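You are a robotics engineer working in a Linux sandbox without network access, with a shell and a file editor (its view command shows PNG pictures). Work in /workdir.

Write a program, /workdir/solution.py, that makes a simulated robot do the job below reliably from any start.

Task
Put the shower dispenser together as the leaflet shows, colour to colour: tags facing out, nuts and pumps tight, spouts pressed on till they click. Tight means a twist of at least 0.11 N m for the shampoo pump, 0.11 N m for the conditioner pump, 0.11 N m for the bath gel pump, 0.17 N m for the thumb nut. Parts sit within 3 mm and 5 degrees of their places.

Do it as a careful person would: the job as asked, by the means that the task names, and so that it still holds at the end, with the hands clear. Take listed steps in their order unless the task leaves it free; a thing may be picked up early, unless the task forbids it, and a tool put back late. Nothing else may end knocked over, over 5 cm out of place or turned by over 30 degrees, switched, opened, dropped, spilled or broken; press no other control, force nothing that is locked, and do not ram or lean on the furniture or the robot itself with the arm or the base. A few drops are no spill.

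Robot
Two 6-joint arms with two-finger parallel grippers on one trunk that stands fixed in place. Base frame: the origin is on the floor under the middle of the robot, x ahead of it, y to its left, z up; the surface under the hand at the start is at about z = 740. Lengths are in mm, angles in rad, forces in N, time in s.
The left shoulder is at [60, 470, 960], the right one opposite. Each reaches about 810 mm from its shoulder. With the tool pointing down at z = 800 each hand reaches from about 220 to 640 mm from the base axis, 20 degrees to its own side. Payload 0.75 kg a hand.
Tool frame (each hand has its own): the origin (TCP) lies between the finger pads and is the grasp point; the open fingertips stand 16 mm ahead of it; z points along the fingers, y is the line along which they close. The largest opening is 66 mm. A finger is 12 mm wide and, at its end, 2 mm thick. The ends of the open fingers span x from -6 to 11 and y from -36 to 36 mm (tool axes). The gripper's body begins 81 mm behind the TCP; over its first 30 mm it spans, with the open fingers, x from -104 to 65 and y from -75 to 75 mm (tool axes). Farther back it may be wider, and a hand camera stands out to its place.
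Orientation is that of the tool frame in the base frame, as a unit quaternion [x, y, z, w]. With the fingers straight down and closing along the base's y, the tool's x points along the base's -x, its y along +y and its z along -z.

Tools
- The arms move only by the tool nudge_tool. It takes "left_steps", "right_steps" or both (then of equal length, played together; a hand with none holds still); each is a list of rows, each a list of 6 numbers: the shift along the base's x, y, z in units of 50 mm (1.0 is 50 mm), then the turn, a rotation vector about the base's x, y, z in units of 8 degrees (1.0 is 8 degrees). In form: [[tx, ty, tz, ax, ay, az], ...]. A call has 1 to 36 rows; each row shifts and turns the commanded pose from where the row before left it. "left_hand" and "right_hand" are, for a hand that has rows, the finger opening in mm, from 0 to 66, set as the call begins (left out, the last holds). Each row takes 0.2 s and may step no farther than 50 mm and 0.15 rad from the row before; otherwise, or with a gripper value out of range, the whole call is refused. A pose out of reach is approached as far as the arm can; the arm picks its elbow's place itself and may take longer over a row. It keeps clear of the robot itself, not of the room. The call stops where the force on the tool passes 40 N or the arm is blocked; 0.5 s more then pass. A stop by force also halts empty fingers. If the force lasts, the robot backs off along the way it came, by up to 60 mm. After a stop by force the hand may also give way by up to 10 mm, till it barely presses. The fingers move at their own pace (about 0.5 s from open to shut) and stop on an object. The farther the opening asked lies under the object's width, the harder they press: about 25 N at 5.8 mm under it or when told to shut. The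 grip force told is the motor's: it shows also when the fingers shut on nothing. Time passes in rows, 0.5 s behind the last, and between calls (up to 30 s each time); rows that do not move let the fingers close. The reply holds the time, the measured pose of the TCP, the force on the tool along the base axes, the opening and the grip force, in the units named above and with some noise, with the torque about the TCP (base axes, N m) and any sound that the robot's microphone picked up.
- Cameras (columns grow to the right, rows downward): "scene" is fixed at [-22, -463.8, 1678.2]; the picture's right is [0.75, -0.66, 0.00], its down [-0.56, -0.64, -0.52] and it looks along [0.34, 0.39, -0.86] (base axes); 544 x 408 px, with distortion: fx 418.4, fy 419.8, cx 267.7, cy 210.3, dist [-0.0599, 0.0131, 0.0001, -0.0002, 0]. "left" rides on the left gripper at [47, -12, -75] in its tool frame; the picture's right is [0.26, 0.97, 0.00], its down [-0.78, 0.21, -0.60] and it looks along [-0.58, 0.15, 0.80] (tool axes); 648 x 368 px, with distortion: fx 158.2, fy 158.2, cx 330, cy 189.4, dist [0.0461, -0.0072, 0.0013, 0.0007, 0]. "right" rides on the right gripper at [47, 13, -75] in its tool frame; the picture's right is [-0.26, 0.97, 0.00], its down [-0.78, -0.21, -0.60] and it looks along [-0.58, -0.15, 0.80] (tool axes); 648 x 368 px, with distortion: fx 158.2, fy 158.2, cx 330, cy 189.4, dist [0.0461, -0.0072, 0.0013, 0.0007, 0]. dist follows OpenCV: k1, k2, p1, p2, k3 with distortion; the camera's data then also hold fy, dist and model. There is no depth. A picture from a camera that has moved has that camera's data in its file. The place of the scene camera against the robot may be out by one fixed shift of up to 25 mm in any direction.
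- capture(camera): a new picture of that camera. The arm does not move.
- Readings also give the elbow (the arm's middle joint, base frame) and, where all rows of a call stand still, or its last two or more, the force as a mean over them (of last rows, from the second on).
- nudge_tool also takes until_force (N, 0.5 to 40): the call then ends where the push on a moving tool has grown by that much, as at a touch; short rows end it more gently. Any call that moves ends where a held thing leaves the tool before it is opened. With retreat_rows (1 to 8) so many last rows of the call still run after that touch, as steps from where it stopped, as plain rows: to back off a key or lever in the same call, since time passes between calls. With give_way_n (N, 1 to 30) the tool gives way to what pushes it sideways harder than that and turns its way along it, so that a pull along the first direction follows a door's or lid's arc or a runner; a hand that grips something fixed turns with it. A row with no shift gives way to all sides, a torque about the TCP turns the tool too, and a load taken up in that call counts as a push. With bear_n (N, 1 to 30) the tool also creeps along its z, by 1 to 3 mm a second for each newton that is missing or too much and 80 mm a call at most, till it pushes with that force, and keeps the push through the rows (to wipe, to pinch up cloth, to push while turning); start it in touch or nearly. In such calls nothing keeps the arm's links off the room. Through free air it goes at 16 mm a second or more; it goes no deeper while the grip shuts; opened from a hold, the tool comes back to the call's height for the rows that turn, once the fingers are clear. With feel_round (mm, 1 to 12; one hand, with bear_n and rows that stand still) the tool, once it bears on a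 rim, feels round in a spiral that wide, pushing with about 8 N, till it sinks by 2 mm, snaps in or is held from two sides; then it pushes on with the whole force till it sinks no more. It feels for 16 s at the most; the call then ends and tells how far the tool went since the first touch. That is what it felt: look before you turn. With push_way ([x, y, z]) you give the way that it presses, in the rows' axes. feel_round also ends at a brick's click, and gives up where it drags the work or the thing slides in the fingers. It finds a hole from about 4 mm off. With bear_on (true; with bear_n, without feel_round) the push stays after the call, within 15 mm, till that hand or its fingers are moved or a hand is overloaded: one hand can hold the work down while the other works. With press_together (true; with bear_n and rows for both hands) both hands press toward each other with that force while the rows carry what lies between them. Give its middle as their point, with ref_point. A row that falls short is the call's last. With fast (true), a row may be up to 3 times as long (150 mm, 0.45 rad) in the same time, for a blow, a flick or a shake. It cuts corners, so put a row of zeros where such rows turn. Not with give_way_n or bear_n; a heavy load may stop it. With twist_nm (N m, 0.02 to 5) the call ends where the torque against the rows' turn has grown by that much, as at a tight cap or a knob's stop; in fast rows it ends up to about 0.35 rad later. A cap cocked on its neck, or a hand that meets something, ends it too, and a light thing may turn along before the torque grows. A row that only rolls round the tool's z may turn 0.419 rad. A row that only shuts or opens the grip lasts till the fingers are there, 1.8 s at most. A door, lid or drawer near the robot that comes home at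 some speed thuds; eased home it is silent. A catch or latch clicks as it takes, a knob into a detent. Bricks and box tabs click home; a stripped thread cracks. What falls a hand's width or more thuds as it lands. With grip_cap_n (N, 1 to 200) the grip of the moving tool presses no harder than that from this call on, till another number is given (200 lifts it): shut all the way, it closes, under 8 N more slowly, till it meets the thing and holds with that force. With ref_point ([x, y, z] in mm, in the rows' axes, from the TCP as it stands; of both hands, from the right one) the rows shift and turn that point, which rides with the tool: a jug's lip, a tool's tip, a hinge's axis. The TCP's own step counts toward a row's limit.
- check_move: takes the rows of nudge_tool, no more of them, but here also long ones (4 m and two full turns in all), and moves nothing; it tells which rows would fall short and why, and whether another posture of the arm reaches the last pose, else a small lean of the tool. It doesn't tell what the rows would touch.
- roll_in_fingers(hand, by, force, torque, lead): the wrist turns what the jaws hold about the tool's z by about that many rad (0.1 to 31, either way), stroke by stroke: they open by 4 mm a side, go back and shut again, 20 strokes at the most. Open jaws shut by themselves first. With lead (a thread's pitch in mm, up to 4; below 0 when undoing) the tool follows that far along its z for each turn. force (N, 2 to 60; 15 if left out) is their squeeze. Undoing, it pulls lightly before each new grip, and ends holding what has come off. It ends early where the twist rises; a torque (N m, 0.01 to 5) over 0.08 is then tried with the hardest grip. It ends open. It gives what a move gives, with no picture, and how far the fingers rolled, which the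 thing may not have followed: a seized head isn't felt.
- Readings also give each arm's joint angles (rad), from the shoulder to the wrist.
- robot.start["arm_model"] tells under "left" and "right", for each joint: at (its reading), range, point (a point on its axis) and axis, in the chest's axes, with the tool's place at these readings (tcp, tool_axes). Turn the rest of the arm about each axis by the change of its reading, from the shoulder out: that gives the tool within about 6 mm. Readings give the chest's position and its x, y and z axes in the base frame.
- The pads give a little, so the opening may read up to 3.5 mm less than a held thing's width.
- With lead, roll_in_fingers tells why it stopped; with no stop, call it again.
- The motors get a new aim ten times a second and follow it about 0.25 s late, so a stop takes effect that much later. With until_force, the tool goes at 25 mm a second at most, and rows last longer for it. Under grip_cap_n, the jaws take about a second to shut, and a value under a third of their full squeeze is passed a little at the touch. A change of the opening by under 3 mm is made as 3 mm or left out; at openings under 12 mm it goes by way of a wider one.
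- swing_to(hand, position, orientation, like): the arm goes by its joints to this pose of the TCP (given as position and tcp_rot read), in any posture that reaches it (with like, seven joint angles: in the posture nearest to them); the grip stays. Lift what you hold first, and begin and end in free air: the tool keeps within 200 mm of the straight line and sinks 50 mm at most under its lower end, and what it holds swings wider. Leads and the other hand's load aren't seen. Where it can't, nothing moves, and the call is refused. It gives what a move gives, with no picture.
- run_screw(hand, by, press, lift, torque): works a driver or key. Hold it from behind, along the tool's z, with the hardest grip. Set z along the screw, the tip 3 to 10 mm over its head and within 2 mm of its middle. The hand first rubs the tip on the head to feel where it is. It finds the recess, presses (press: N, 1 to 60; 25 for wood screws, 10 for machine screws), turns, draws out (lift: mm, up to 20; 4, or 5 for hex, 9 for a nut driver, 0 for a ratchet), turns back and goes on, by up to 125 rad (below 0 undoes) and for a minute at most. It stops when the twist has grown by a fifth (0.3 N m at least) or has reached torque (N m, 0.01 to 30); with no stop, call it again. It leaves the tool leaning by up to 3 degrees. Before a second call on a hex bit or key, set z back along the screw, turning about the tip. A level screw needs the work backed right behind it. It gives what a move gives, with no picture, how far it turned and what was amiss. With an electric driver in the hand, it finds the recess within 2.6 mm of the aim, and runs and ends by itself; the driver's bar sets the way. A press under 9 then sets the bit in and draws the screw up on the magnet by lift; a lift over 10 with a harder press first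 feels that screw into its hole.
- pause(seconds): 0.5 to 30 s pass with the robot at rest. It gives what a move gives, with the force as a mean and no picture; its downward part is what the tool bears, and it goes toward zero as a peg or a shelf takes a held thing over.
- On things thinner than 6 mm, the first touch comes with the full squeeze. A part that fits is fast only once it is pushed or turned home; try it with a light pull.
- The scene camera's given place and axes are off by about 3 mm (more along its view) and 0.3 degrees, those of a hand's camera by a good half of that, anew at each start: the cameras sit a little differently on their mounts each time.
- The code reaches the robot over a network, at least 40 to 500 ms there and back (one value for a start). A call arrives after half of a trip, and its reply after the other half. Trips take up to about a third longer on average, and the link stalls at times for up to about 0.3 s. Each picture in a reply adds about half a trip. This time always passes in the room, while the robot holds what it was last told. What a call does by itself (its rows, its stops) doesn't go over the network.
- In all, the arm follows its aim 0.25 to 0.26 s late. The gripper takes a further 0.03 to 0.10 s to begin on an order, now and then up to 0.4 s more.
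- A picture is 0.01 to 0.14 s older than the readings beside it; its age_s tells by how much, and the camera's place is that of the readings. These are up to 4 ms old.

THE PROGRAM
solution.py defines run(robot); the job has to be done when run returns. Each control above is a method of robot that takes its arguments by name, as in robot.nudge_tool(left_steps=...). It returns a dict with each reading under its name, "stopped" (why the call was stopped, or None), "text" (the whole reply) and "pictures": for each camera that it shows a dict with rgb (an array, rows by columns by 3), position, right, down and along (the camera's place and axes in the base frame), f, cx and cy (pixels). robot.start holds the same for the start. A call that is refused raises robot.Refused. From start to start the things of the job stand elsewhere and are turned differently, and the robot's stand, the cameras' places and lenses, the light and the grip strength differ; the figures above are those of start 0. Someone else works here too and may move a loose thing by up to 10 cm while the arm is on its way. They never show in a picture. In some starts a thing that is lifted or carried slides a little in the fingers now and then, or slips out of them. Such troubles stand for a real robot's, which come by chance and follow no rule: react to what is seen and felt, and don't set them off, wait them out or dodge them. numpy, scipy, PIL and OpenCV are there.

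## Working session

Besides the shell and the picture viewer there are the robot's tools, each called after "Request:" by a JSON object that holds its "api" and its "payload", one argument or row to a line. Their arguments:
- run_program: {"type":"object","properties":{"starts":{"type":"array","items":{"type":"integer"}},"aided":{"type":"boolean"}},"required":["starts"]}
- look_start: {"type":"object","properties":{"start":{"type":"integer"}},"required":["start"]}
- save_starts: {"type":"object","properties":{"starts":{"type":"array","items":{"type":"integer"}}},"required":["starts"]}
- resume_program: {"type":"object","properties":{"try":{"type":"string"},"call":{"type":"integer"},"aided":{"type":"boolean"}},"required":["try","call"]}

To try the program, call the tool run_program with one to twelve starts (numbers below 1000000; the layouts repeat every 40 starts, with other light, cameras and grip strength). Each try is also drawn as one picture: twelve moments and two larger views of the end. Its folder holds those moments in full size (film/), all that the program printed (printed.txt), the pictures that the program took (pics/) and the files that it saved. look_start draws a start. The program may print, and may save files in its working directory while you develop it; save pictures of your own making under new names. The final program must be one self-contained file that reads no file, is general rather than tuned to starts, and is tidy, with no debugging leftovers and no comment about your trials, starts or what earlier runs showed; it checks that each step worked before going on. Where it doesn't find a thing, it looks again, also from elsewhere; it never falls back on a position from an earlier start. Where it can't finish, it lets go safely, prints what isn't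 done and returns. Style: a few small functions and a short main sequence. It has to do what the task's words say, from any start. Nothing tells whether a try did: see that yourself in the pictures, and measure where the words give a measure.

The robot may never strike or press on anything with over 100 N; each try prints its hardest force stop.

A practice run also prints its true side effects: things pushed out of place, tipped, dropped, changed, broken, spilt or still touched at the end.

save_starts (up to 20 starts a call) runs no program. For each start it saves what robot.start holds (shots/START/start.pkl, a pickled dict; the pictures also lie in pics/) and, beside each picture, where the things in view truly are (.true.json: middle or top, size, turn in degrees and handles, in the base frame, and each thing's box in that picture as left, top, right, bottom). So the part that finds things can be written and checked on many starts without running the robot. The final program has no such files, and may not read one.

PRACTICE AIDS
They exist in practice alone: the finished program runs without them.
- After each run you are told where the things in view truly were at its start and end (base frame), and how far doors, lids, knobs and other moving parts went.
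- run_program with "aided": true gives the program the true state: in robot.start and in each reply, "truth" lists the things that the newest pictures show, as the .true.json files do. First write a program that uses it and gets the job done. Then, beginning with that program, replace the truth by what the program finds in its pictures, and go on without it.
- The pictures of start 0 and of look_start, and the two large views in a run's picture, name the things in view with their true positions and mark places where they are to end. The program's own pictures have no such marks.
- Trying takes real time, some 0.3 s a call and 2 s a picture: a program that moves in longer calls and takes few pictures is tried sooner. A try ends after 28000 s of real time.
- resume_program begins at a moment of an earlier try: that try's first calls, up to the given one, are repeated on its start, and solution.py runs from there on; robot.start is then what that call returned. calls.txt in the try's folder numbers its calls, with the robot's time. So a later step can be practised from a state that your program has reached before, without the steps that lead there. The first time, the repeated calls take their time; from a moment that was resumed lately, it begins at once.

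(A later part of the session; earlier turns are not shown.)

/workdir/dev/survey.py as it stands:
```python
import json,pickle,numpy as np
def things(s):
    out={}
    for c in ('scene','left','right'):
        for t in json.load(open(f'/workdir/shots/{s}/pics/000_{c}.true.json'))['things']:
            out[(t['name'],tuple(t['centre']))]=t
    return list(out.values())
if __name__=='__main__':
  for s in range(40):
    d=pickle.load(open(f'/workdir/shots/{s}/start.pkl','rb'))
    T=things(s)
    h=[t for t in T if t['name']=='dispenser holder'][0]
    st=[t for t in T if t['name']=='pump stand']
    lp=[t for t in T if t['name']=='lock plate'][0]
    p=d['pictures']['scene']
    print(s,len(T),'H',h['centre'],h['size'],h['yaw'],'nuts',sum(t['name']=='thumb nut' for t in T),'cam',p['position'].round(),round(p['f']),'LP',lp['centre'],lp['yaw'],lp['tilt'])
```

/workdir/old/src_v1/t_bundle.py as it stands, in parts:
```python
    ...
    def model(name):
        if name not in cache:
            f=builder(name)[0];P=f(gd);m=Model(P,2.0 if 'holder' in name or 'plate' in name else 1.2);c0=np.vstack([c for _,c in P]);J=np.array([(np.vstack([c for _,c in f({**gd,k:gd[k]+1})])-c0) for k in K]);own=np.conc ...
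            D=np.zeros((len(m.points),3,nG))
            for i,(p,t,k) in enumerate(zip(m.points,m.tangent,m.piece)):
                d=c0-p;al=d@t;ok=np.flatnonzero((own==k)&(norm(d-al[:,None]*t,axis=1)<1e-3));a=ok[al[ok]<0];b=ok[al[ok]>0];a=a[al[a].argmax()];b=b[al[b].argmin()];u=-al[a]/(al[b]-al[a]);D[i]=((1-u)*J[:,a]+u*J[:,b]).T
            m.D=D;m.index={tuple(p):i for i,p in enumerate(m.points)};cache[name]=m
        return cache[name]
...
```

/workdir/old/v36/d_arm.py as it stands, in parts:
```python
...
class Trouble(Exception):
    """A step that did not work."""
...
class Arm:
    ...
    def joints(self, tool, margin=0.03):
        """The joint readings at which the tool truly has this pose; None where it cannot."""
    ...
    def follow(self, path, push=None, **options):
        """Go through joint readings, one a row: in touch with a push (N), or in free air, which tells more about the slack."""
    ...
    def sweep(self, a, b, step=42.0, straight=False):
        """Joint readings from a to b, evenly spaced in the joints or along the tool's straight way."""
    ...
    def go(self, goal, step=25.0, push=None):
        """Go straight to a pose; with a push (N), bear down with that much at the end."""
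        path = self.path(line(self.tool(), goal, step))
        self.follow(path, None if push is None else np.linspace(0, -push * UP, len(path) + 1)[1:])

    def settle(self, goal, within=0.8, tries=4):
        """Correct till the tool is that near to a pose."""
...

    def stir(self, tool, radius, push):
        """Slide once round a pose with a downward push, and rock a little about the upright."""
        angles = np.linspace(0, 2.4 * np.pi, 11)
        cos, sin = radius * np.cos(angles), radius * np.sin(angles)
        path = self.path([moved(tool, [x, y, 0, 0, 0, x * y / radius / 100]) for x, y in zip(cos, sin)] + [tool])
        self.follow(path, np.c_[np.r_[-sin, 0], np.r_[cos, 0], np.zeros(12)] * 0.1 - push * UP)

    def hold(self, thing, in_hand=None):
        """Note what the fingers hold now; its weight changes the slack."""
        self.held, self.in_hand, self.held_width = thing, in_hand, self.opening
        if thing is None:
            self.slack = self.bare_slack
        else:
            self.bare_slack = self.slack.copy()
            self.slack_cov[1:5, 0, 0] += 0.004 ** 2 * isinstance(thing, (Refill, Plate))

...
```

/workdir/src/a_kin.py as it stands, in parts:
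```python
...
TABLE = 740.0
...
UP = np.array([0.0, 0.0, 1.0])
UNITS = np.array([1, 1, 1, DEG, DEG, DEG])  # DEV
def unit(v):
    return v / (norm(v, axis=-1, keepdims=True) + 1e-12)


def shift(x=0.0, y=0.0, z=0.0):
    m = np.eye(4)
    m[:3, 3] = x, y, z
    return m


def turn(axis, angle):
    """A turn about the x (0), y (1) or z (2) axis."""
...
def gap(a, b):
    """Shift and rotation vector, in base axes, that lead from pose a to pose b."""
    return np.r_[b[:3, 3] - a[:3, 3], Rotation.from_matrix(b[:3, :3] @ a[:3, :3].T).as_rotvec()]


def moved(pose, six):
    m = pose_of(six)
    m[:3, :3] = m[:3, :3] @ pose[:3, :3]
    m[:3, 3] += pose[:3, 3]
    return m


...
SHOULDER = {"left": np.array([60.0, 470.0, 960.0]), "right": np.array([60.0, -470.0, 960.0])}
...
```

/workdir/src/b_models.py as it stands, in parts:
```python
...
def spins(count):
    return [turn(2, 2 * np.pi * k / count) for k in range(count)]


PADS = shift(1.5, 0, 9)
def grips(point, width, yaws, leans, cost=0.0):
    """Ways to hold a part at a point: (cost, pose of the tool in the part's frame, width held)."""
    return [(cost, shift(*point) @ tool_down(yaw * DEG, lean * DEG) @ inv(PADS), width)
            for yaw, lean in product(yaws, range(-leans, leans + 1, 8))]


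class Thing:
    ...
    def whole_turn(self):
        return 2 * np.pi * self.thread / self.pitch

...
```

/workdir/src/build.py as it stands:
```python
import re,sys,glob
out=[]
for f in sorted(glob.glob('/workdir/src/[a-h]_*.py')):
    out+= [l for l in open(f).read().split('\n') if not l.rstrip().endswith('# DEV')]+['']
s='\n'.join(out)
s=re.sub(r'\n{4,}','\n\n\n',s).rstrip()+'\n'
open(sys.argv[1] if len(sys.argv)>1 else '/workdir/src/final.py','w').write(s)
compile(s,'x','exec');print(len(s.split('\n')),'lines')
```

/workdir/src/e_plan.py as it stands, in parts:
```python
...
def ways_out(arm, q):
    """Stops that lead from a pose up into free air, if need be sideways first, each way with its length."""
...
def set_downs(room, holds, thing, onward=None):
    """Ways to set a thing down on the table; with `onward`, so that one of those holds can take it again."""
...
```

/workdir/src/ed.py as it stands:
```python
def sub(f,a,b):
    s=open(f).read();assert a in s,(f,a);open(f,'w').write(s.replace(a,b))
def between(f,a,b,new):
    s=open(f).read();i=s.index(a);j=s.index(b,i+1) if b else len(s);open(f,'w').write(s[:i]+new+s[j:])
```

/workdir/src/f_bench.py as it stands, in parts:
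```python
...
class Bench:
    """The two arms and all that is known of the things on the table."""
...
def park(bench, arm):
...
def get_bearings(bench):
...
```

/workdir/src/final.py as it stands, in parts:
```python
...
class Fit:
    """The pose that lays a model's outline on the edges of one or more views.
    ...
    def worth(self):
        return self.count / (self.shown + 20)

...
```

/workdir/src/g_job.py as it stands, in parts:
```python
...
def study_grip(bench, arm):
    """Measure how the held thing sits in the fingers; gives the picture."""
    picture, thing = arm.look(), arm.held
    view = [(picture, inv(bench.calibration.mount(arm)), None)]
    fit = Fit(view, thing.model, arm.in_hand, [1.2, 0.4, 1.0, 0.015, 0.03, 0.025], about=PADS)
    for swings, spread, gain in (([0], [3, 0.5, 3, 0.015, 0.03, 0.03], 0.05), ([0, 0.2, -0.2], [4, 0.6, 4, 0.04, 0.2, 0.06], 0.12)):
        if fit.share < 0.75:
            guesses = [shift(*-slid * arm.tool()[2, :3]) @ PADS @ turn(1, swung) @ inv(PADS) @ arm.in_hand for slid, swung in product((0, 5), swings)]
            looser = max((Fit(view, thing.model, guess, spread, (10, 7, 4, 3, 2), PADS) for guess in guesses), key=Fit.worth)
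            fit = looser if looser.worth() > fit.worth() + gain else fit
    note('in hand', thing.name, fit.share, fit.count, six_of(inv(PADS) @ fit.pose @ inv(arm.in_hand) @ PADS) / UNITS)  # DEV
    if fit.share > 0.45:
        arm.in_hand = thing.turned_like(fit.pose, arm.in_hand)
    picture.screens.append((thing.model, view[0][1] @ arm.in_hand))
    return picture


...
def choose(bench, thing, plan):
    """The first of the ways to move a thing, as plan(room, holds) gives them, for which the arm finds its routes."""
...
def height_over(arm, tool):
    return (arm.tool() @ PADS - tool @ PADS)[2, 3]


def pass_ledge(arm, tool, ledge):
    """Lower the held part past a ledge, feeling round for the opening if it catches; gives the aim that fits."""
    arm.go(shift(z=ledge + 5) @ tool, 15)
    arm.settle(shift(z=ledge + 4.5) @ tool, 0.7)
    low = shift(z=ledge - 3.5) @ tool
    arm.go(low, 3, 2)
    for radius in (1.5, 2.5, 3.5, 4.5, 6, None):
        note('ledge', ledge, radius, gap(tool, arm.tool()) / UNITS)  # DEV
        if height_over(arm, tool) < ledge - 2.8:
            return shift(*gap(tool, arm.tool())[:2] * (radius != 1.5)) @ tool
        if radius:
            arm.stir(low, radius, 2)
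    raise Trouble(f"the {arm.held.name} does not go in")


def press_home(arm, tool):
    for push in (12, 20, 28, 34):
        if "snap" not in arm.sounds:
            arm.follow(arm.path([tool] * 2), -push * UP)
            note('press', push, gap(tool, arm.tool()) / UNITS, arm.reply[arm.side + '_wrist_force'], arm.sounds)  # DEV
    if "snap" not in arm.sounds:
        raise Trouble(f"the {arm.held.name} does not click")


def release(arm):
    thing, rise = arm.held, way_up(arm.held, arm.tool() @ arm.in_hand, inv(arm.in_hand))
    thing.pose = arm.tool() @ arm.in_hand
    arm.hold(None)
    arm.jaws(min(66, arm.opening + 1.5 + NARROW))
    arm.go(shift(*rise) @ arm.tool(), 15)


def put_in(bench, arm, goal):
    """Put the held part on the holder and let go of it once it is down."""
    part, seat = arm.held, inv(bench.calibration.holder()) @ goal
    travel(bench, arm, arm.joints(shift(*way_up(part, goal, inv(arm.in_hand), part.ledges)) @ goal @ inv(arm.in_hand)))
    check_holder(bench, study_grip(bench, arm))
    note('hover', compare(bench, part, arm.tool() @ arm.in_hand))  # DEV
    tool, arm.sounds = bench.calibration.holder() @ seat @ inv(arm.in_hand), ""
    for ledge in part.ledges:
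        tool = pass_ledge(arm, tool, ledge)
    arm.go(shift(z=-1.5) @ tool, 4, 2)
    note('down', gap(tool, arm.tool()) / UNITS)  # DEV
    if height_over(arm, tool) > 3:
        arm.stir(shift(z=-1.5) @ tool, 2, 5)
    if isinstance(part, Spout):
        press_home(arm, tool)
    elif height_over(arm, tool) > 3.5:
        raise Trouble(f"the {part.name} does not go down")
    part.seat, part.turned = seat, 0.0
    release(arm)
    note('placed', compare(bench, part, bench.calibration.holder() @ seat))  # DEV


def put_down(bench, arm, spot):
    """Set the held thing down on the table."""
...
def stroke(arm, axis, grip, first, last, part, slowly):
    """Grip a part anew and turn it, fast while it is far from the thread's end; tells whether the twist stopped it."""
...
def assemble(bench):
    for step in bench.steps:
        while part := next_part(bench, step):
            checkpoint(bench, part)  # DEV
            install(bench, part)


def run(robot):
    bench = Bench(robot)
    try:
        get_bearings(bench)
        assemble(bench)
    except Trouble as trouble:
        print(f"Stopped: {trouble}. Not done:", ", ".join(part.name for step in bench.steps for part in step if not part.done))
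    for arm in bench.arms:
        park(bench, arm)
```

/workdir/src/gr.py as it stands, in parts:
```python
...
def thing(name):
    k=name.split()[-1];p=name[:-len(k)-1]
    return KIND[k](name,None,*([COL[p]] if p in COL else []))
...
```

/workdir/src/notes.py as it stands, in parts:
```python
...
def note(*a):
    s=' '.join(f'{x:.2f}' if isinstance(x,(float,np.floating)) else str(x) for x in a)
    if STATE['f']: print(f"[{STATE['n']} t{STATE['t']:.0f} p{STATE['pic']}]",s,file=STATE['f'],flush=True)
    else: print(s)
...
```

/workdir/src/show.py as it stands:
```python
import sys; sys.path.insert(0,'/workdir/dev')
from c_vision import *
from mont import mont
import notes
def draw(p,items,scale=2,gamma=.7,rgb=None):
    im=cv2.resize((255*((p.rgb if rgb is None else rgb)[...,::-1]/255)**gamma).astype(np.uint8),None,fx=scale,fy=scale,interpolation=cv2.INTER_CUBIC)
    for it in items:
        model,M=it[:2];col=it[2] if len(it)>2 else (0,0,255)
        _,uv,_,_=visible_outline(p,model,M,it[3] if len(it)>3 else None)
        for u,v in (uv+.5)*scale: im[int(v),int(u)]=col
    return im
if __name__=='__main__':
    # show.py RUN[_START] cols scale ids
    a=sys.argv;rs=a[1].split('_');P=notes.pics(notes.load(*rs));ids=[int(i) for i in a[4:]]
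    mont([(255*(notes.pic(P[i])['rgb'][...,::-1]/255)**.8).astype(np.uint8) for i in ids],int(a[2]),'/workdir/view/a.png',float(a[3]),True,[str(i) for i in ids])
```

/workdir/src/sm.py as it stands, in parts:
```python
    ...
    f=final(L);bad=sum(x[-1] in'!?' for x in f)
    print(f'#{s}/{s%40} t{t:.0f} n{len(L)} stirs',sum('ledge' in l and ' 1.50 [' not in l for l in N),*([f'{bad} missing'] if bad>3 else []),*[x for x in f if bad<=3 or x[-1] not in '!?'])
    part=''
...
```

```bash
cd /workdir/src; export OMP_NUM_THREADS=1 OPENBLAS_NUM_THREADS=1; python3 - <<'F'
from ed import *
between('d_arm.py','    def stir(self','    def hold(self','''    def outward(self):
        """The level directions away from the shoulder and round it."""
        out = unit((self.tool()[:3, 3] - SHOULDER[self.side]) * [1, 1, 0])
        return out, np.cross(UP, out)

    def rake(self, tool, size, rock):
        """Bear down and zigzag across a pose, away from the shoulder: that way the joints leave the hand free to drop."""
        (out, aside), phases = self.outward(), np.r_[0, 0, np.linspace(0, 7 * np.pi, 29)]
        path = self.path([moved(tool, [*size * ((a / 10 - 1) * out + np.sin(a) * aside), 0, 0, rock * np.sin(a * 4 / 7)]) for a in phases])
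        self.follow(path, 0.3 * (out + np.outer(np.cos(phases), aside)) - 3 * UP)

    def side_play(self):
        """How far a light push takes the hand from side to side."""
        (_, aside), tool, ends = self.outward(), self.tool(), []
        for way in (1, -1):
            self.follow(self.path([shift(*3 * way * aside) @ tool] * 2), 0.9 * way * aside - 1.5 * UP)
            ends.append(self.tool()[:3, 3] @ aside)
        note('side play', ends[0] - ends[1])  # DEV
        self.follow(self.path([shift(*(np.mean(ends) - ends[1]) * aside) @ self.tool()]), -1.5 * UP)
        return ends[0] - ends[1]

''')
between('g_job.py','def pass_ledge','def press_home','''def sink(arm, tool, floor):
    """Lower the held part step by step, till it is down to a height over a pose or sinks no more; gives its height."""
    before, height = np.inf, height_over(arm, tool)
    while floor < height < before - 1:
        arm.go(shift(z=height - 3) @ tool, 3, 2)
        before, height = height, height_over(arm, tool)
    note('sink', gap(tool, arm.tool()) / UNITS)  # DEV
    return height


def pass_ledge(arm, tool, ledge):
    """Lower the held part into an opening, feeling round for it if the part catches."""
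    part, floor = arm.held, max(0, ledge - 30)
    arm.go(shift(z=ledge + 6) @ tool, 15)
    arm.settle(shift(z=ledge + 5.5) @ tool, 0.7)
    arm.go(shift(z=ledge - 2) @ tool, 3, 0)
    height = sink(arm, tool, floor - 5)
    for size, rock in ((0.7, 0), (1, 0.7), (1.3, 2.5), (0.7, 1.5), (1.7, 0), (0, 0)):
        if height < floor + 7 and (floor or arm.side_play() < 5):
            return
        if size:
            arm.rake(shift(z=height_over(arm, tool) - 0.5) @ tool, size * part.feel, rock / part.model.corners[:, 0].max())
            dropped = height_over(arm, tool) < height - 1.5
            note('raked', size, gap(tool, arm.tool()) / UNITS)  # DEV
            height = sink(arm, shift(*gap(tool, arm.tool())[:2] * dropped) @ tool, floor - 5)
    raise Trouble(f"the {part.name} does not go in")


''')
between('g_job.py','def press_home','def release','''def press_home(arm):
    tool = shift(z=-3) @ arm.tool()
    for push in (12, 20, 28, 34):
        if "snap" not in arm.sounds:
            arm.follow(arm.path([tool] * 2), -push * UP)
            note('press', push, gap(tool, arm.tool()) / UNITS, arm.reply[arm.side + '_wrist_force'], arm.sounds)  # DEV
    if "snap" not in arm.sounds:
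        raise Trouble(f"the {arm.held.name} does not click")


''')
between('g_job.py','''    for ledge in part.ledges:
        tool = pass''','    part.seat, part.turned','''    for ledge in part.ledges:
        pass_ledge(arm, tool, ledge)
    if isinstance(part, Spout):
        press_home(arm)
''')
between('g_job.py','    fit = Fit(view, thing.model, arm.in_hand','''    note('in hand\'''','''    fit = Fit(view, thing.model, arm.in_hand, [1.2, 0.3, 0.4, 0.008, 0.008 + thing.swing / 10, 0.015], about=PADS)
    for swing in sorted({0, thing.swing}):
        if fit.share < 0.7:
            guesses = [shift(*-slid * arm.tool()[2, :3]) @ PADS @ turn(1, swung) @ inv(PADS) @ arm.in_hand
                       for slid, swung in product((0, 4.5), {0, swing, -swing})]
            fits = [Fit(view, thing.model, guess, [2, 0.3, 0.6, 0.008, 0.008 + swing, 0.015], (8, 6, 4, 3, 2), PADS) for guess in guesses]
            fit = max([fit, *fits], key=lambda other: other.worth() + 0.12 * (other is fit))
''')
sub('b_models.py','    askew, ledges, thread, pitch = (), (), 0.0, 0.0','    askew, ledges, feel, swing, thread, pitch = (), (), 3.0, 0.0, 0.0, 0.0')
sub('b_models.py','''can catch on its way in.
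''','''can catch on its way in; feel: how far round to feel for the opening.
    swing: by about what angle it may swing between the pads.
''')
sub('b_models.py','    solids, ledges, rock = [(-25, 25, -2.5, 2.5, 0, 34, 0)], [14.0], 0.03','    solids, ledges, feel, rock = [(-25, 25, -2.5, 2.5, 0, 34, 0)], [14.0], 2.2, 0.03')
sub('b_models.py','range(0, 360, 15), 56, 2)','range(0, 360, 15), 56, 4)')
sub('b_models.py','spins(2), [24.0, 16.5], [shift(z=12), shift()]\n','spins(2), [24.0], [shift(z=12), shift()]\n    swing = 0.15\n')
sub('b_models.py','(0.13, 0.23), (9, 24)','(0.13, 0.23), (12, 24)')
sub('b_models.py','(0.11, 0.17), (11, 33)\n','(0.11, 0.17), (11, 33)\n    feel, swing = 5.0, 0.2\n')
sub('b_models.py','''             + sum((grips((0, 0, z), width, (-30, -15, 0, 15, 30, 150, 165, 180, 195, 210), 136, 5 + abs(z) / 40)
                    for z, width in ((29, 6), (-35, 4), (-55, 4), (-75, 4), (-95, 4))), []))''','''             + sum((grips((0, 0, z), 4, (-30, -15, 0, 15, 30, 150, 165, 180, 195, 210), 136, 5 - z / 40) for z in (-35, -55, -75, -95)), []))''')
sub('g_job.py','''        stops = stops + 1 if stroke(arm, axis, grip,''','''        rise = shift(z=0.6 * part.thread * max(0, 1 - part.turned / part.whole_turn()))
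        stops = stops + 1 if stroke(arm, rise @ axis, grip,''')
sub('g_job.py','''    arm.go(axis @ turn(2, first) @ grip, 12)''','''    arm.go(shift(z=part.thread) @ axis @ turn(2, first) @ grip, 12)''')
sub('g_job.py','''            for _, stops in islice(ways_out(arm, arm.q), 1, 2):
                arm.follow(arm.sweep(*stops[:2], 10))
''','''            rise = 45 if arm.held is None else max(arm.held.ledges) + 25
            top = min(arm.tool()[2, 3], TABLE + 150) + rise
            path = [arm.joints(shift(z=z) @ arm.tool()) for z in np.arange(0, max(1, top - arm.tool()[2, 3]), 8)]
            arm.follow([arm.q] + [q for q in path if q is not None])
''')
between('g_job.py','def run(robot)',None,'''def let_go(bench, arm):
    """Set down what a hand still holds, and take the hand away."""
    if arm.held is not None:
        put_down(bench, arm, choose(bench, arm.held, lambda room, holds: set_downs(room, holds, arm.held)).pose)
    park(bench, arm)


def run(robot):
    bench = Bench(robot)
    try:
        get_bearings(bench)
        assemble(bench)
    except Trouble as trouble:
        print(f"Stopped: {trouble}. Not done:", ", ".join(part.name for step in bench.steps for part in step if not part.done))
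    for arm in bench.arms:
        try:
            let_go(bench, arm)
        except Trouble as trouble:
            print(f"The {arm.side} hand is not clear: {trouble}.")
''')
sub('sm.py',"sum('ledge' in l and ' 1.50 [' not in l for l in N)","sum('raked' in l for l in N)")
F
python3 -c "import g_job"; python3 build.py; python3 show.py 36_84 2 1 39 42
```

```text
1833 lines
```

View /workdir/view/a.png

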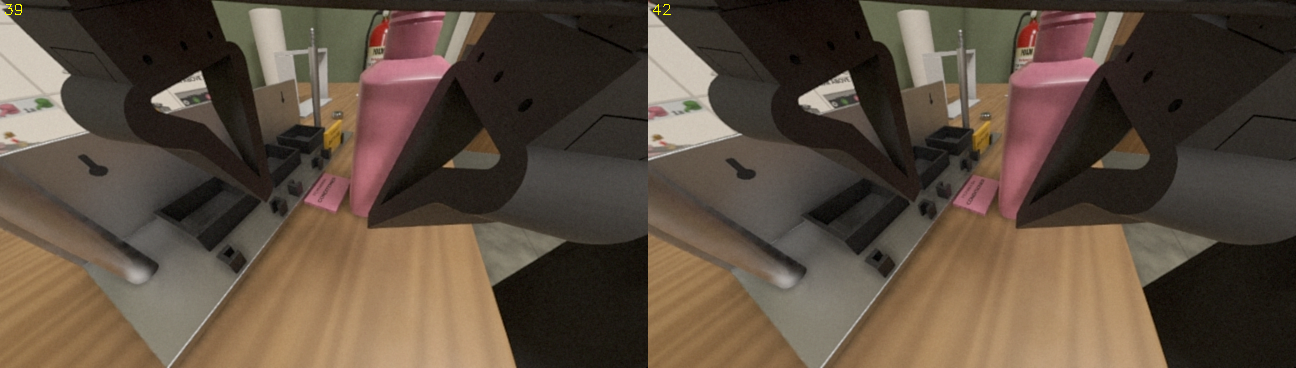

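```bash
cd /workdir; rm -rf /tmp/pl; cp -r src /tmp/pl; cd /tmp/pl; export OMP_NUM_THREADS=1 OPENBLAS_NUM_THREADS=1; (nohup nice -n 15 python3 t_plan.py $(seq 0 39) > /tmp/plan_all 2>&1 &) ; cat /workdir/src/cfg.json
```

```text
{}
```

Request:
{"api": "run_program", "payload": {
  "starts": [42,43,46,48,84,90,12,16],
  "aided": true
}}

```text
start 42: the program ran to its end; ended at 1622 s after 770 calls; force stops 0; side effects: none; picture: runs/039_start42/film.png
truly, at the start (base frame, mm): dispenser holder middle [382.0, 5.0, 809.0], turned -101.0 degrees; shampoo refill middle [597.0, 69.0, 809.0], turned -163.0 degrees; shampoo tag middle [347.0, 398.0, 762.0], turned -78.0 degrees; conditioner refill middle [463.0, 492.0, 809.0], turned 117.0 degrees; conditioner tag middle [380.0, 245.0, 762.0], turned -78.0 degrees; bath gel refill middle [527.0, 331.0, 809.0], turned 145.0 degrees; bath gel tag middle [363.0, 322.0, 762.0], turned -78.0 degrees; lock plate middle [236.0, 309.0, 755.0], turned -89.0 degrees; shampoo pump middle [574.0, -332.0, 751.0], turned 14.0 degrees; shampoo spout middle [287.0, -232.0, 750.0], turned 1.0 degrees; conditioner pump middle [477.0, -370.0, 751.0], turned -100.0 degrees; conditioner spout middle [400.0, -319.0, 750.0], turned -42.0 degrees; bath gel pump middle [554.0, -136.0, 751.0], turned 71.0 degrees; bath gel spout middle [513.0, -55.0, 750.0], turned -74.0 degrees; thumb nut middle [240.0, -5.0, 746.0], turned 88.0 degrees; thumb nut middle [397.0, -253.0, 746.0], turned -177.0 degrees
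truly, at the end (base frame, mm): dispenser holder middle [382.0, 5.0, 809.0], turned -101.0 degrees; shampoo refill middle [402.0, 78.0, 817.0], turned 170.0 degrees; shampoo tag middle [352.0, 87.0, 765.0], turned -102.0 degrees; conditioner refill middle [388.0, 4.0, 817.0], turned -11.0 degrees; conditioner tag middle [338.0, 14.0, 765.0], turned -101.0 degrees; bath gel refill middle [373.0, -69.0, 817.0], turned -104.0 degrees; bath gel tag middle [323.0, -59.0, 765.0], turned -101.0 degrees; lock plate middle [388.0, 4.0, 864.0], turned 79.0 degrees; shampoo pump middle [402.0, 78.0, 835.0], turned 92.0 degrees; shampoo spout middle [389.0, 78.0, 908.0], turned -92.0 degrees; conditioner pump middle [388.0, 4.0, 835.0], turned 85.0 degrees; conditioner spout middle [248.0, 72.0, 750.0], turned 47.0 degrees; bath gel pump middle [373.0, -69.0, 835.0], turned 51.0 degrees; bath gel spout middle [513.0, -55.0, 750.0], turned -74.0 degrees; thumb nut middle [362.0, -121.0, 873.0], turned -40.0 degrees; thumb nut middle [413.0, 130.0, 873.0], turned -102.0 degrees
Stopped: the conditioner spout does not go in. Not done: conditioner spout, bath gel spout

start 43: the program ran to its end; ended at 1494 s after 701 calls; force stops 0; side effects: none; picture: runs/039_start43/film.png
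truly, at the start (base frame, mm): dispenser holder middle [392.0, -31.0, 809.0], turned -88.0 degrees; shampoo refill middle [534.0, 307.0, 809.0], turned -105.0 degrees; shampoo tag middle [416.0, 359.0, 762.0], turned -112.0 degrees; conditioner refill middle [553.0, -21.0, 809.0], turned 81.0 degrees; conditioner tag middle [358.0, 215.0, 762.0], turned -112.0 degrees; bath gel refill middle [528.0, 154.0, 809.0], turned 64.0 degrees; bath gel tag middle [387.0, 287.0, 762.0], turned -112.0 degrees; lock plate middle [276.0, 266.0, 755.0], turned -85.0 degrees; shampoo pump middle [554.0, -161.0, 751.0], turned -162.0 degrees; shampoo spout middle [314.0, -464.0, 750.0], turned -21.0 degrees; conditioner pump middle [320.0, -212.0, 754.0], turned -38.0 degrees; conditioner spout middle [601.0, -341.0, 750.0], turned -151.0 degrees; bath gel pump middle [399.0, -525.0, 751.0], turned 158.0 degrees; bath gel spout middle [494.0, -493.0, 750.0], turned 67.0 degrees; thumb nut middle [284.0, 42.0, 746.0], turned -151.0 degrees; thumb nut middle [381.0, -224.0, 746.0], turned -113.0 degrees
truly, at the end (base frame, mm): dispenser holder middle [391.0, -29.0, 809.0], turned -88.0 degrees; shampoo refill middle [393.0, 45.0, 817.0], turned -178.0 degrees; shampoo tag middle [343.0, 43.0, 765.0], turned -88.0 degrees; conditioner refill middle [396.0, -29.0, 817.0], turned 1.0 degrees; conditioner tag middle [346.0, -30.0, 765.0], turned -88.0 degrees; bath gel refill middle [399.0, -104.0, 817.0], turned 90.0 degrees; bath gel tag middle [347.0, -106.0, 765.0], turned -88.0 degrees; lock plate middle [397.0, -28.0, 864.0], turned 92.0 degrees; shampoo pump middle [393.0, 45.0, 835.0], turned 116.0 degrees; shampoo spout middle [254.0, -208.0, 750.0], turned 45.0 degrees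; conditioner pump middle [396.0, -29.0, 835.0], turned 96.0 degrees; conditioner spout middle [601.0, -341.0, 750.0], turned -151.0 degrees; bath gel pump middle [399.0, -104.0, 835.0], turned 112.0 degrees; bath gel spout middle [494.0, -493.0, 750.0], turned 67.0 degrees; thumb nut middle [392.0, 99.0, 873.0], turned -151.0 degrees; thumb nut middle [401.0, -157.0, 873.0], turned 169.0 degrees
Stopped: the shampoo spout does not go in. Not done: shampoo spout, conditioner spout, bath gel spout

start 46: the program ran to its end; ended at 468 s after 249 calls; force stops 0; side effects: none; picture: runs/039_start46/film.png
truly, at the start (base frame, mm): dispenser holder middle [489.0, -42.0, 809.0], turned -82.0 degrees; shampoo refill middle [544.0, 252.0, 809.0], turned 44.0 degrees; shampoo tag middle [439.0, 319.0, 762.0], turned -97.0 degrees; conditioner refill middle [582.0, 372.0, 809.0], turned 53.0 degrees; conditioner tag middle [418.0, 164.0, 762.0], turned -97.0 degrees; bath gel refill middle [461.0, 468.0, 809.0], turned -77.0 degrees; bath gel tag middle [429.0, 241.0, 762.0], turned -97.0 degrees; lock plate middle [347.0, 250.0, 755.0], turned -88.0 degrees; shampoo pump middle [614.0, -318.0, 751.0], turned -37.0 degrees; shampoo spout middle [383.0, -452.0, 750.0], turned 57.0 degrees; conditioner pump middle [280.0, -107.0, 749.0], turned 83.0 degrees; conditioner spout middle [297.0, -305.0, 750.0], turned 13.0 degrees; bath gel pump middle [355.0, -314.0, 751.0], turned 45.0 degrees; bath gel spout middle [557.0, -455.0, 750.0], turned 80.0 degrees; thumb nut middle [363.0, -248.0, 746.0], turned -57.0 degrees; thumb nut middle [699.0, -221.0, 746.0], turned -105.0 degrees
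truly, at the end (base frame, mm): dispenser holder middle [489.0, -42.0, 809.0], turned -82.0 degrees; shampoo refill middle [544.0, 252.0, 809.0], turned 44.0 degrees; shampoo tag middle [433.0, 25.0, 765.0], turned -82.0 degrees; conditioner refill middle [582.0, 372.0, 809.0], turned 53.0 degrees; conditioner tag middle [443.0, -49.0, 765.0], turned -82.0 degrees; bath gel refill middle [263.0, 242.0, 809.0], turned -144.0 degrees; bath gel tag middle [453.0, -122.0, 765.0], turned -82.0 degrees; lock plate middle [347.0, 250.0, 755.0], turned -88.0 degrees; shampoo pump middle [614.0, -318.0, 751.0], turned -37.0 degrees; shampoo spout middle [383.0, -452.0, 750.0], turned 57.0 degrees; conditioner pump middle [280.0, -107.0, 749.0], turned 83.0 degrees; conditioner spout middle [297.0, -305.0, 750.0], turned 13.0 degrees; bath gel pump middle [355.0, -314.0, 751.0], turned 45.0 degrees; bath gel spout middle [557.0, -455.0, 750.0], turned 80.0 degrees; thumb nut middle [363.0, -248.0, 746.0], turned -57.0 degrees; thumb nut middle [699.0, -221.0, 746.0], turned -105.0 degrees
Stopped: the bath gel refill does not go in. Not done: shampoo refill, conditioner refill, bath gel refill, lock plate, thumb nut, thumb nut, shampoo pump, conditioner pump, bath gel pump, shampoo spout, conditioner spout, bath gel spout

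start 48: the program ran to its end; ended at 1344 s after 753 calls; force stops 0; side effects: none; picture: runs/039_start48/film.png
truly, at the start (base frame, mm): dispenser holder middle [384.0, 23.0, 809.0], turned -84.0 degrees; shampoo refill middle [457.0, 230.0, 809.0], turned -109.0 degrees; shampoo tag middle [361.0, 415.0, 762.0], turned -82.0 degrees; conditioner refill middle [525.0, 108.0, 809.0], turned -120.0 degrees; conditioner tag middle [382.0, 260.0, 762.0], turned -82.0 degrees; bath gel refill middle [485.0, 483.0, 809.0], turned -113.0 degrees; bath gel tag middle [372.0, 338.0, 762.0], turned -82.0 degrees; lock plate middle [251.0, 359.0, 755.0], turned -98.0 degrees; shampoo pump middle [220.0, -81.0, 751.0], turned 154.0 degrees; shampoo spout middle [519.0, -392.0, 750.0], turned -72.0 degrees; conditioner pump middle [509.0, 0.0, 751.0], turned 71.0 degrees; conditioner spout middle [237.0, -392.0, 750.0], turned 36.0 degrees; bath gel pump middle [600.0, -105.0, 751.0], turned -114.0 degrees; bath gel spout middle [339.0, -236.0, 750.0], turned -9.0 degrees; thumb nut middle [265.0, 97.0, 746.0], turned -45.0 degrees; thumb nut middle [242.0, -1.0, 746.0], turned -115.0 degrees
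truly, at the end (base frame, mm): dispenser holder middle [383.0, 23.0, 809.0], turned -83.0 degrees; shampoo refill middle [379.0, 98.0, 817.0], turned -172.0 degrees; shampoo tag middle [329.0, 92.0, 765.0], turned -83.0 degrees; conditioner refill middle [388.0, 24.0, 817.0], turned -174.0 degrees; conditioner tag middle [337.0, 18.0, 765.0], turned -83.0 degrees; bath gel refill middle [396.0, -51.0, 817.0], turned -176.0 degrees; bath gel tag middle [346.0, -57.0, 765.0], turned -83.0 degrees; lock plate middle [387.0, 24.0, 864.0], turned -83.0 degrees; shampoo pump middle [379.0, 98.0, 835.0], turned 109.0 degrees; shampoo spout middle [370.0, 89.0, 908.0], turned -43.0 degrees; conditioner pump middle [388.0, 24.0, 835.0], turned 87.0 degrees; conditioner spout middle [262.0, -242.0, 750.0], turned 46.0 degrees; bath gel pump middle [396.0, -51.0, 835.0], turned 105.0 degrees; bath gel spout middle [339.0, -236.0, 750.0], turned -9.0 degrees; thumb nut middle [373.0, 151.0, 873.0], turned 54.0 degrees; thumb nut middle [402.0, -103.0, 873.0], turned -107.0 degrees
Stopped: the right arm cannot reach there. Not done: conditioner spout, bath gel spout

start 84: the program ran to its end; ended at 938 s after 457 calls; force stops 0; side effects: none; picture: runs/039_start84/film.png
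truly, at the start (base frame, mm): dispenser holder middle [432.0, 88.0, 809.0], turned -91.0 degrees; shampoo refill middle [621.0, 317.0, 809.0], turned -97.0 degrees; shampoo tag middle [457.0, 495.0, 762.0], turned -104.0 degrees; conditioner refill middle [314.0, 86.0, 809.0], turned 107.0 degrees; conditioner tag middle [418.0, 344.0, 762.0], turned -104.0 degrees; bath gel refill middle [529.0, 469.0, 809.0], turned -180.0 degrees; bath gel tag middle [437.0, 419.0, 762.0], turned -104.0 degrees; lock plate middle [326.0, 403.0, 755.0], turned -90.0 degrees; shampoo pump middle [634.0, 112.0, 751.0], turned -61.0 degrees; shampoo spout middle [415.0, -359.0, 750.0], turned -119.0 degrees; conditioner pump middle [554.0, -25.0, 751.0], turned 173.0 degrees; conditioner spout middle [340.0, -339.0, 750.0], turned 137.0 degrees; bath gel pump middle [349.0, -232.0, 760.0], turned -98.0 degrees; bath gel spout middle [403.0, -254.0, 750.0], turned 25.0 degrees; thumb nut middle [434.0, -139.0, 746.0], turned -93.0 degrees; thumb nut middle [351.0, -95.0, 746.0], turned 170.0 degrees
truly, at the end (base frame, mm): dispenser holder middle [433.0, 88.0, 809.0], turned -91.0 degrees; shampoo refill middle [438.0, 163.0, 817.0], turned 180.0 degrees; shampoo tag middle [387.0, 164.0, 765.0], turned -91.0 degrees; conditioner refill middle [437.0, 88.0, 817.0], turned 89.0 degrees; conditioner tag middle [386.0, 89.0, 765.0], turned -91.0 degrees; bath gel refill middle [436.0, 13.0, 817.0], turned 88.0 degrees; bath gel tag middle [385.0, 13.0, 765.0], turned -91.0 degrees; lock plate middle [438.0, 88.0, 864.0], turned -91.0 degrees; shampoo pump middle [634.0, 112.0, 751.0], turned -61.0 degrees; shampoo spout middle [415.0, -359.0, 750.0], turned -119.0 degrees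; conditioner pump middle [554.0, -25.0, 751.0], turned 173.0 degrees; conditioner spout middle [340.0, -339.0, 750.0], turned 137.0 degrees; bath gel pump middle [436.0, 13.0, 835.0], turned 75.0 degrees; bath gel spout middle [403.0, -254.0, 750.0], turned 25.0 degrees; thumb nut middle [436.0, -41.0, 873.0], turned -109.0 degrees; thumb nut middle [439.0, 215.0, 873.0], turned -19.0 degrees
Stopped: no hand can move the conditioner pump. Not done: shampoo pump, conditioner pump, shampoo spout, conditioner spout, bath gel spout

start 90: the program ran to its end; ended at 1377 s after 797 calls; force stops 0; side effects: none; picture: runs/039_start90/film.png
truly, at the start (base frame, mm): dispenser holder middle [383.0, 18.0, 809.0], turned -87.0 degrees; shampoo refill middle [473.0, 230.0, 809.0], turned 138.0 degrees; shampoo tag middle [389.0, 451.0, 762.0], turned -100.0 degrees; conditioner refill middle [466.0, 348.0, 809.0], turned 146.0 degrees; conditioner tag middle [361.0, 298.0, 762.0], turned -100.0 degrees; bath gel refill middle [646.0, 404.0, 809.0], turned -157.0 degrees; bath gel tag middle [375.0, 375.0, 762.0], turned -100.0 degrees; lock plate middle [268.0, 324.0, 755.0], turned -94.0 degrees; shampoo pump middle [510.0, 20.0, 751.0], turned -162.0 degrees; shampoo spout middle [490.0, -137.0, 750.0], turned 20.0 degrees; conditioner pump middle [593.0, 32.0, 751.0], turned -48.0 degrees; conditioner spout middle [244.0, -80.0, 750.0], turned 21.0 degrees; bath gel pump middle [429.0, -398.0, 751.0], turned 31.0 degrees; bath gel spout middle [568.0, -36.0, 750.0], turned -58.0 degrees; thumb nut middle [494.0, -34.0, 746.0], turned 157.0 degrees; thumb nut middle [356.0, -200.0, 746.0], turned 161.0 degrees
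truly, at the end (base frame, mm): dispenser holder middle [382.0, 18.0, 809.0], turned -87.0 degrees; shampoo refill middle [384.0, 93.0, 817.0], turned 95.0 degrees; shampoo tag middle [333.0, 90.0, 765.0], turned -88.0 degrees; conditioner refill middle [388.0, 19.0, 817.0], turned 93.0 degrees; conditioner tag middle [336.0, 16.0, 765.0], turned -87.0 degrees; bath gel refill middle [390.0, -57.0, 817.0], turned 92.0 degrees; bath gel tag middle [340.0, -59.0, 765.0], turned -88.0 degrees; lock plate middle [387.0, 19.0, 864.0], turned 92.0 degrees; shampoo pump middle [384.0, 93.0, 835.0], turned 91.0 degrees; shampoo spout middle [371.0, 90.0, 908.0], turned -78.0 degrees; conditioner pump middle [388.0, 19.0, 835.0], turned 95.0 degrees; conditioner spout middle [252.0, 37.0, 750.0], turned 48.0 degrees; bath gel pump middle [390.0, -57.0, 835.0], turned 98.0 degrees; bath gel spout middle [573.0, -40.0, 750.0], turned -68.0 degrees; thumb nut middle [393.0, -110.0, 873.0], turned -155.0 degrees; thumb nut middle [382.0, 146.0, 873.0], turned 101.0 degrees
Stopped: the conditioner spout does not go in. Not done: conditioner spout, bath gel spout

start 12: the program ran to its end; ended at 618 s after 344 calls; force stops 0; side effects: none; picture: runs/039_start12/film.png
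truly, at the start (base frame, mm): dispenser holder middle [444.0, 8.0, 809.0], turned 9.0 degrees; shampoo refill middle [546.0, 313.0, 809.0], turned -132.0 degrees; shampoo tag middle [378.0, 388.0, 762.0], turned -90.0 degrees; conditioner refill middle [515.0, 221.0, 809.0], turned -172.0 degrees; conditioner tag middle [378.0, 232.0, 762.0], turned -90.0 degrees; bath gel refill middle [463.0, 430.0, 809.0], turned -54.0 degrees; bath gel tag middle [378.0, 310.0, 762.0], turned -90.0 degrees; lock plate middle [273.0, 270.0, 755.0], turned -90.0 degrees; shampoo pump middle [243.0, -403.0, 751.0], turned 148.0 degrees; shampoo spout middle [584.0, -325.0, 750.0], turned 18.0 degrees; conditioner pump middle [263.0, -214.0, 751.0], turned 111.0 degrees; conditioner spout middle [293.0, -147.0, 750.0], turned -146.0 degrees; bath gel pump middle [570.0, -106.0, 751.0], turned -68.0 degrees; bath gel spout middle [412.0, -293.0, 750.0], turned -18.0 degrees; thumb nut middle [360.0, -441.0, 746.0], turned -30.0 degrees; thumb nut middle [507.0, -444.0, 746.0], turned -37.0 degrees
truly, at the end (base frame, mm): dispenser holder middle [445.0, 8.0, 809.0], turned 9.0 degrees; shampoo refill middle [369.0, 1.0, 817.0], turned -81.0 degrees; shampoo tag middle [378.0, -49.0, 765.0], turned -171.0 degrees; conditioner refill middle [444.0, 13.0, 817.0], turned -171.0 degrees; conditioner tag middle [451.0, -37.0, 765.0], turned 9.0 degrees; bath gel refill middle [517.0, 25.0, 817.0], turned 99.0 degrees; bath gel tag middle [526.0, -24.0, 765.0], turned 9.0 degrees; lock plate middle [443.0, 14.0, 864.0], turned -171.0 degrees; shampoo pump middle [243.0, -403.0, 751.0], turned 148.0 degrees; shampoo spout middle [584.0, -325.0, 750.0], turned 18.0 degrees; conditioner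 pump middle [263.0, -214.0, 751.0], turned 111.0 degrees; conditioner spout middle [293.0, -147.0, 750.0], turned -146.0 degrees; bath gel pump middle [570.0, -106.0, 751.0], turned -68.0 degrees; bath gel spout middle [412.0, -293.0, 750.0], turned -18.0 degrees; thumb nut middle [360.0, -441.0, 746.0], turned -30.0 degrees; thumb nut middle [570.0, 19.0, 873.0], turned -118.0 degrees
Stopped: the thumb nut is not between the fingers. Not done: thumb nut, thumb nut, shampoo pump, conditioner pump, bath gel pump, shampoo spout, conditioner spout, bath gel spout

start 16: the program ran to its end; ended at 1683 s after 893 calls; force stops 0; side effects: none; picture: runs/039_start16/film.png
truly, at the start (base frame, mm): dispenser holder middle [544.0, 57.0, 809.0], turned -77.0 degrees; shampoo refill middle [539.0, 366.0, 809.0], turned 133.0 degrees; shampoo tag middle [402.0, 463.0, 762.0], turned -91.0 degrees; conditioner refill middle [589.0, 262.0, 809.0], turned 142.0 degrees; conditioner tag middle [398.0, 307.0, 762.0], turned -91.0 degrees; bath gel refill middle [604.0, 487.0, 809.0], turned 80.0 degrees; bath gel tag middle [400.0, 385.0, 762.0], turned -91.0 degrees; lock plate middle [323.0, 366.0, 755.0], turned -87.0 degrees; shampoo pump middle [534.0, -318.0, 755.0], turned 94.0 degrees; shampoo spout middle [399.0, -431.0, 750.0], turned -112.0 degrees; conditioner pump middle [280.0, -272.0, 756.0], turned -95.0 degrees; conditioner spout middle [353.0, -107.0, 750.0], turned -81.0 degrees; bath gel pump middle [266.0, -188.0, 749.0], turned 62.0 degrees; bath gel spout middle [407.0, 196.0, 750.0], turned 115.0 degrees; thumb nut middle [354.0, -32.0, 746.0], turned 38.0 degrees; thumb nut middle [383.0, -342.0, 746.0], turned -96.0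 degrees
truly, at the end (base frame, mm): dispenser holder middle [545.0, 58.0, 809.0], turned -77.0 degrees; shampoo refill middle [533.0, 132.0, 817.0], turned 102.0 degrees; shampoo tag middle [484.0, 120.0, 765.0], turned -77.0 degrees; conditioner refill middle [550.0, 59.0, 817.0], turned 102.0 degrees; conditioner tag middle [501.0, 48.0, 765.0], turned -77.0 degrees; bath gel refill middle [567.0, -14.0, 817.0], turned 105.0 degrees; bath gel tag middle [518.0, -26.0, 765.0], turned -77.0 degrees; lock plate middle [551.0, 60.0, 864.0], turned 103.0 degrees; shampoo pump middle [533.0, 132.0, 835.0], turned 108.0 degrees; shampoo spout middle [399.0, -431.0, 750.0], turned -112.0 degrees; conditioner pump middle [550.0, 59.0, 835.0], turned 110.0 degrees; conditioner spout middle [353.0, -107.0, 750.0], turned -81.0 degrees; bath gel pump middle [567.0, -15.0, 848.0], turned 115.0 degrees; bath gel spout middle [407.0, 196.0, 750.0], turned 115.0 degrees; thumb nut middle [579.0, -66.0, 873.0], turned -165.0 degrees; thumb nut middle [521.0, 184.0, 873.0], turned -44.0 degrees
Stopped: the bath gel pump is not to be seen. Not done: bath gel pump, shampoo spout, conditioner spout, bath gel spout
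```

```bash
cd /workdir/src; export OMP_NUM_THREADS=1 OPENBLAS_NUM_THREADS=1; python3 sm.py 39; cat /tmp/plan_all
```

```text
#12/12 t618 n345 stirs 11 7 missing stag(-0,0,0;-180,0) btag(-0,2,0;0,6) Rnut(-3,-14,-0;0,0)
     thumb nut: [314 t575 p62] the holder is not where it was
     thumb nut: [323 t588 p64] the thumb nut is not between the fingers
     thumb nut: [334 t601 p65] the thumb nut is not between the fingers
     thumb nut: [341 t610 p66] the thumb nut is not between the fingers
     >> Stopped: the thumb nut is not between the fingers. Not done: thumb nut, thumb nut, shampoo
#16/16 t1683 n894 stirs 15 bpump(1,0,13;-0,5) sspout! cspout! bspout!
     bath gel pump: [690 t1295 p78] the bath gel pump does not go in
     bath gel pump: [719 t1364 p79]  in row 6 (right hand): the held thing left the tool
     bath gel pump: [804 t1520 p118] the bath gel pump is not to be seen
     bath gel pump: [890 t1676 p157] the bath gel pump is not to be seen
     >> Stopped: the bath gel pump is not to be seen. Not done: bath gel pump, shampoo spout, cond
#42/2 t1622 n771 stirs 31 brefill(-1,0,0;-3,0) sspout(2,1,0;9,0) cspout! bspout!
     conditioner spout: [645 t1344 p83] the conditioner spout does not go in
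     conditioner spout: [683 t1428 p84] the conditioner spout does not go in
     conditioner spout: [724 t1515 p85] the conditioner spout does not go in
     conditioner spout: [763 t1600 p86] the conditioner spout does not go in
     >> Stopped: the conditioner spout does not go in. Not done: conditioner spout, bath gel spout
#43/3 t1494 n702 stirs 26 sspout! cspout! bspout!
     shampoo spout: [591 t1232 p78] the shampoo spout does not go in
     shampoo spout: [622 t1307 p79] the shampoo spout does not go in
     shampoo spout: [655 t1384 p80] the shampoo spout does not go in
     shampoo spout: [693 t1469 p81] the shampoo spout does not go in
     >> Stopped: the shampoo spout does not go in. Not done: shampoo spout, conditioner spout, bat
#46/6 t468 n250 stirs 21 12 missing
     bath gel refill: [186 t299 p45] the bath gel refill does not go in
     bath gel refill: [202 t348 p46] the bath gel refill does not go in
     bath gel refill: [222 t400 p47] the bath gel refill does not go in
     bath gel refill: [242 t452 p48] the bath gel refill does not go in
     >> Stopped: the bath gel refill does not go in. Not done: shampoo refill, conditioner refill,
#48/8 t1344 n754 stirs 25 brefill(0,-1,0;-3,0) sspout(8,3,0;40,0) cspout! bspout!
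     conditioner spout: [690 t1226 p84] the right arm cannot reach there
     conditioner spout: [710 t1260 p85] the right arm cannot reach there
     conditioner spout: [735 t1300 p86] the right arm cannot reach there
     conditioner spout: [745 t1324 p87] the right arm cannot reach there
     >> Stopped: the right arm cannot reach there. Not done: conditioner spout, bath gel spout
#84/4 t938 n458 stirs 1 5 missing
     conditioner pump: [448 t914 p67] no hand can move the conditioner pump
     conditioner pump: [450 t919 p67] no hand can move the conditioner pump
     conditioner pump: [452 t924 p67] no hand can move the conditioner pump
     conditioner pump: [454 t928 p67] no hand can move the conditioner pump
     >> Stopped: no hand can move the conditioner pump. Not done: shampoo pump, conditioner pump, 
#90/10 t1377 n798 stirs 27 sspout(3,1,0;9,0) cspout! bspout!
     thumb nut: [345 t527 p61]  in row 1 (right hand): the held thing left the tool
     conditioner spout: [679 t1144 p84] the conditioner spout does not go in
     conditioner spout: [719 t1218 p85] the conditioner spout does not go in
     conditioner spout: [758 t1292 p86] the conditioner spout does not go in
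     conditioner spout: [790 t1358 p87] the conditioner spout does not go in
     >> Stopped: the conditioner spout does not go in. Not done: conditioner spout, bath gel spout
0 PuR19>R4 PuR10>R4 PuR14>L3 23 65
1 TaL6>R1 Pl!FAIL(lock 206,250 takes 21 free 21 puts 3) PuR15>L4 Pubbbbbb!FAIL(sham 328,-292 takes 105 free 109 puts 3) 4 38
2 PlL16>L5 5 31
3 4 14
4 NuR7>L2 PuR17>L3 PuR4[12:2.4] SpR6>L1 14 32
5 NuR9>L2 PuR18>L3 20 32
6 TaL5>R1 PuR3[30:2.4] PuR3[30:2.4] 3 13
7 PULL(-20,2,4) 19 14
8 PuR10 PuR14>R4 5 22
9 PULL(-45,0,-2) TaL5>R1 TaL6>R2 Ta!FAIL(bath 403,313 takes 75 free 88 puts 0) Pl!FAIL(lock 322,257 takes 80 free 80 puts 3) NuL4[18:2.4] PuR7[18:2.4] PuR4[24:2.1] Pu!FAIL(sham 619,-274 takes 0 free 0 puts 3) 65 17
10 NuR10>L2 Pu!FAIL(cond 566,7 takes 0 free 14 puts 3) 4 24
11 PULL(-63,-38,4) PuR20>L3 35 20
12 TaL7>R2 RebbL3 NuR6[36:1.3] PuR3[30:1.8] PuR6[24:2.6] 4 16
13 NuR18>L5[42:1.0] PuR9>L3[30:1.6] PuR5[6:2.4] 3 23
14 PULL(-38,22,3) PuR17>L3 PubR6 Pubbbbbb!FAIL(bath 384,-308 takes 132 free 157 puts 3) SpR11>L2 76 30
15 PULL(-21,12,2) NuR11>L2 PuR8>L3 SpR7>L1 17 37
16 NuR4[36:1.6] PuR6[6:2.6] PuR8[30:1.8] PuR3[42:1.3] SpR7>L2 SpL8>R4 3 20
17 PULL(-21,-12,-2) TaL8>R1 TaL7>R1 NuR3[6:2.1] 21 15
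18 PlL18>L5 NuL4[36:2.4] PuL5[36:2.4] SpR7>L1 5 23
19 TaL7>R3 RebL8 NuR7>L2[6:2.6] NuR3[30:2.1] PuL4[30:2.1] PuR4[36:1.3] PuR4[36:1.6] 3 23
20 PuR10>R4 PuR12>R4 5 32
21 PuR15>R3 5 23
22 Pl!FAIL(lock 200,290 takes 15 free 15 puts 3) NuL10 PubR4 SpR8>L3 6 22
23 TaL9>R3 TaL9>R3 PlL16>L5 PuR15>L4 8 25
24 TaL6>R1 PuR11>R4 SpR9>L2 4 27
25 NuR7>L2 NuR4[12:2.4] PuR5[24:2.4] PuR3[36:1.6] PuR4[24:1.8] Sp!FAIL(bath 642,-58 takes 0 free 0 puts 3) 5 26
26 PULL(-22,12,-0) NuL4[42:1.6] PuR5[36:2.1] PuR12>L3 SpR9>L4 21 24
27 RebbL3 NuL6[42:1.0] PuR3[30:1.6] PuR4[6:2.4] 3 14
28 4 12
29 PULL(-7,-22,-2) TaL6>R1 TaL6>R2 TaL8>R4 ReL6>R2 ReL8>R3 Rebbbbbb!FAIL(sham 646,317 takes 244 free 244 puts 3) NuL7[42:0.8] NuR2[6:2.6] PuR4[42:1.0] PuR6[36:1.8] PuR4[18:2.1] 20 24
30 Pl!FAIL(lock 250,82 takes 54 free 54 puts 3) NuR7[30:1.8] PuR6[30:1.8] PuR3[30:2.4] SpR9>L3 4 20
31 TaL8>R3 TaL6>R1 TaL5>R1 ReL10 NuR7[42:0.5] PuR5[36:1.3] Pu!FAIL(cond 722,-224 takes 0 free 0 puts 3)[30:1.8] PuR3[6:2.6] 36 20
32 NuR5[42:1.0] PuR3[36:1.3] PuR5[30:2.1] 4 13
33 PULL(-24,0,-2) PuR11>L3 SpR6>L1 SpR5>L1 16 30
34 Pl!FAIL(lock 329,200 takes 82 free 82 puts 3) NuR5[42:1.3] PuR11[30:1.8] Pubbbbbb!FAIL(cond 579,-348 takes 7 free 7 puts 3) PuR15>R3 SpR12>R4 27 32
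35 TaL11>L6 TaL8>L2 NuR3[24:2.4] PuR4[18:2.4] PuR4[18:2.6] 4 16
36 PlL15>L6 SpR9>L1 4 21
37 PuR4[6:2.6] PuR12>R3[6:2.4] 4 21
38 PuR3[12:2.4] Sp!FAIL(sham 523,5 takes 0 free 0 puts 3) Sp!FAIL(bath 592,-78 takes 0 free 0 puts 3) 11 13
39 PuR9>R3 SpR12>L2 SpaR3 5 34
```

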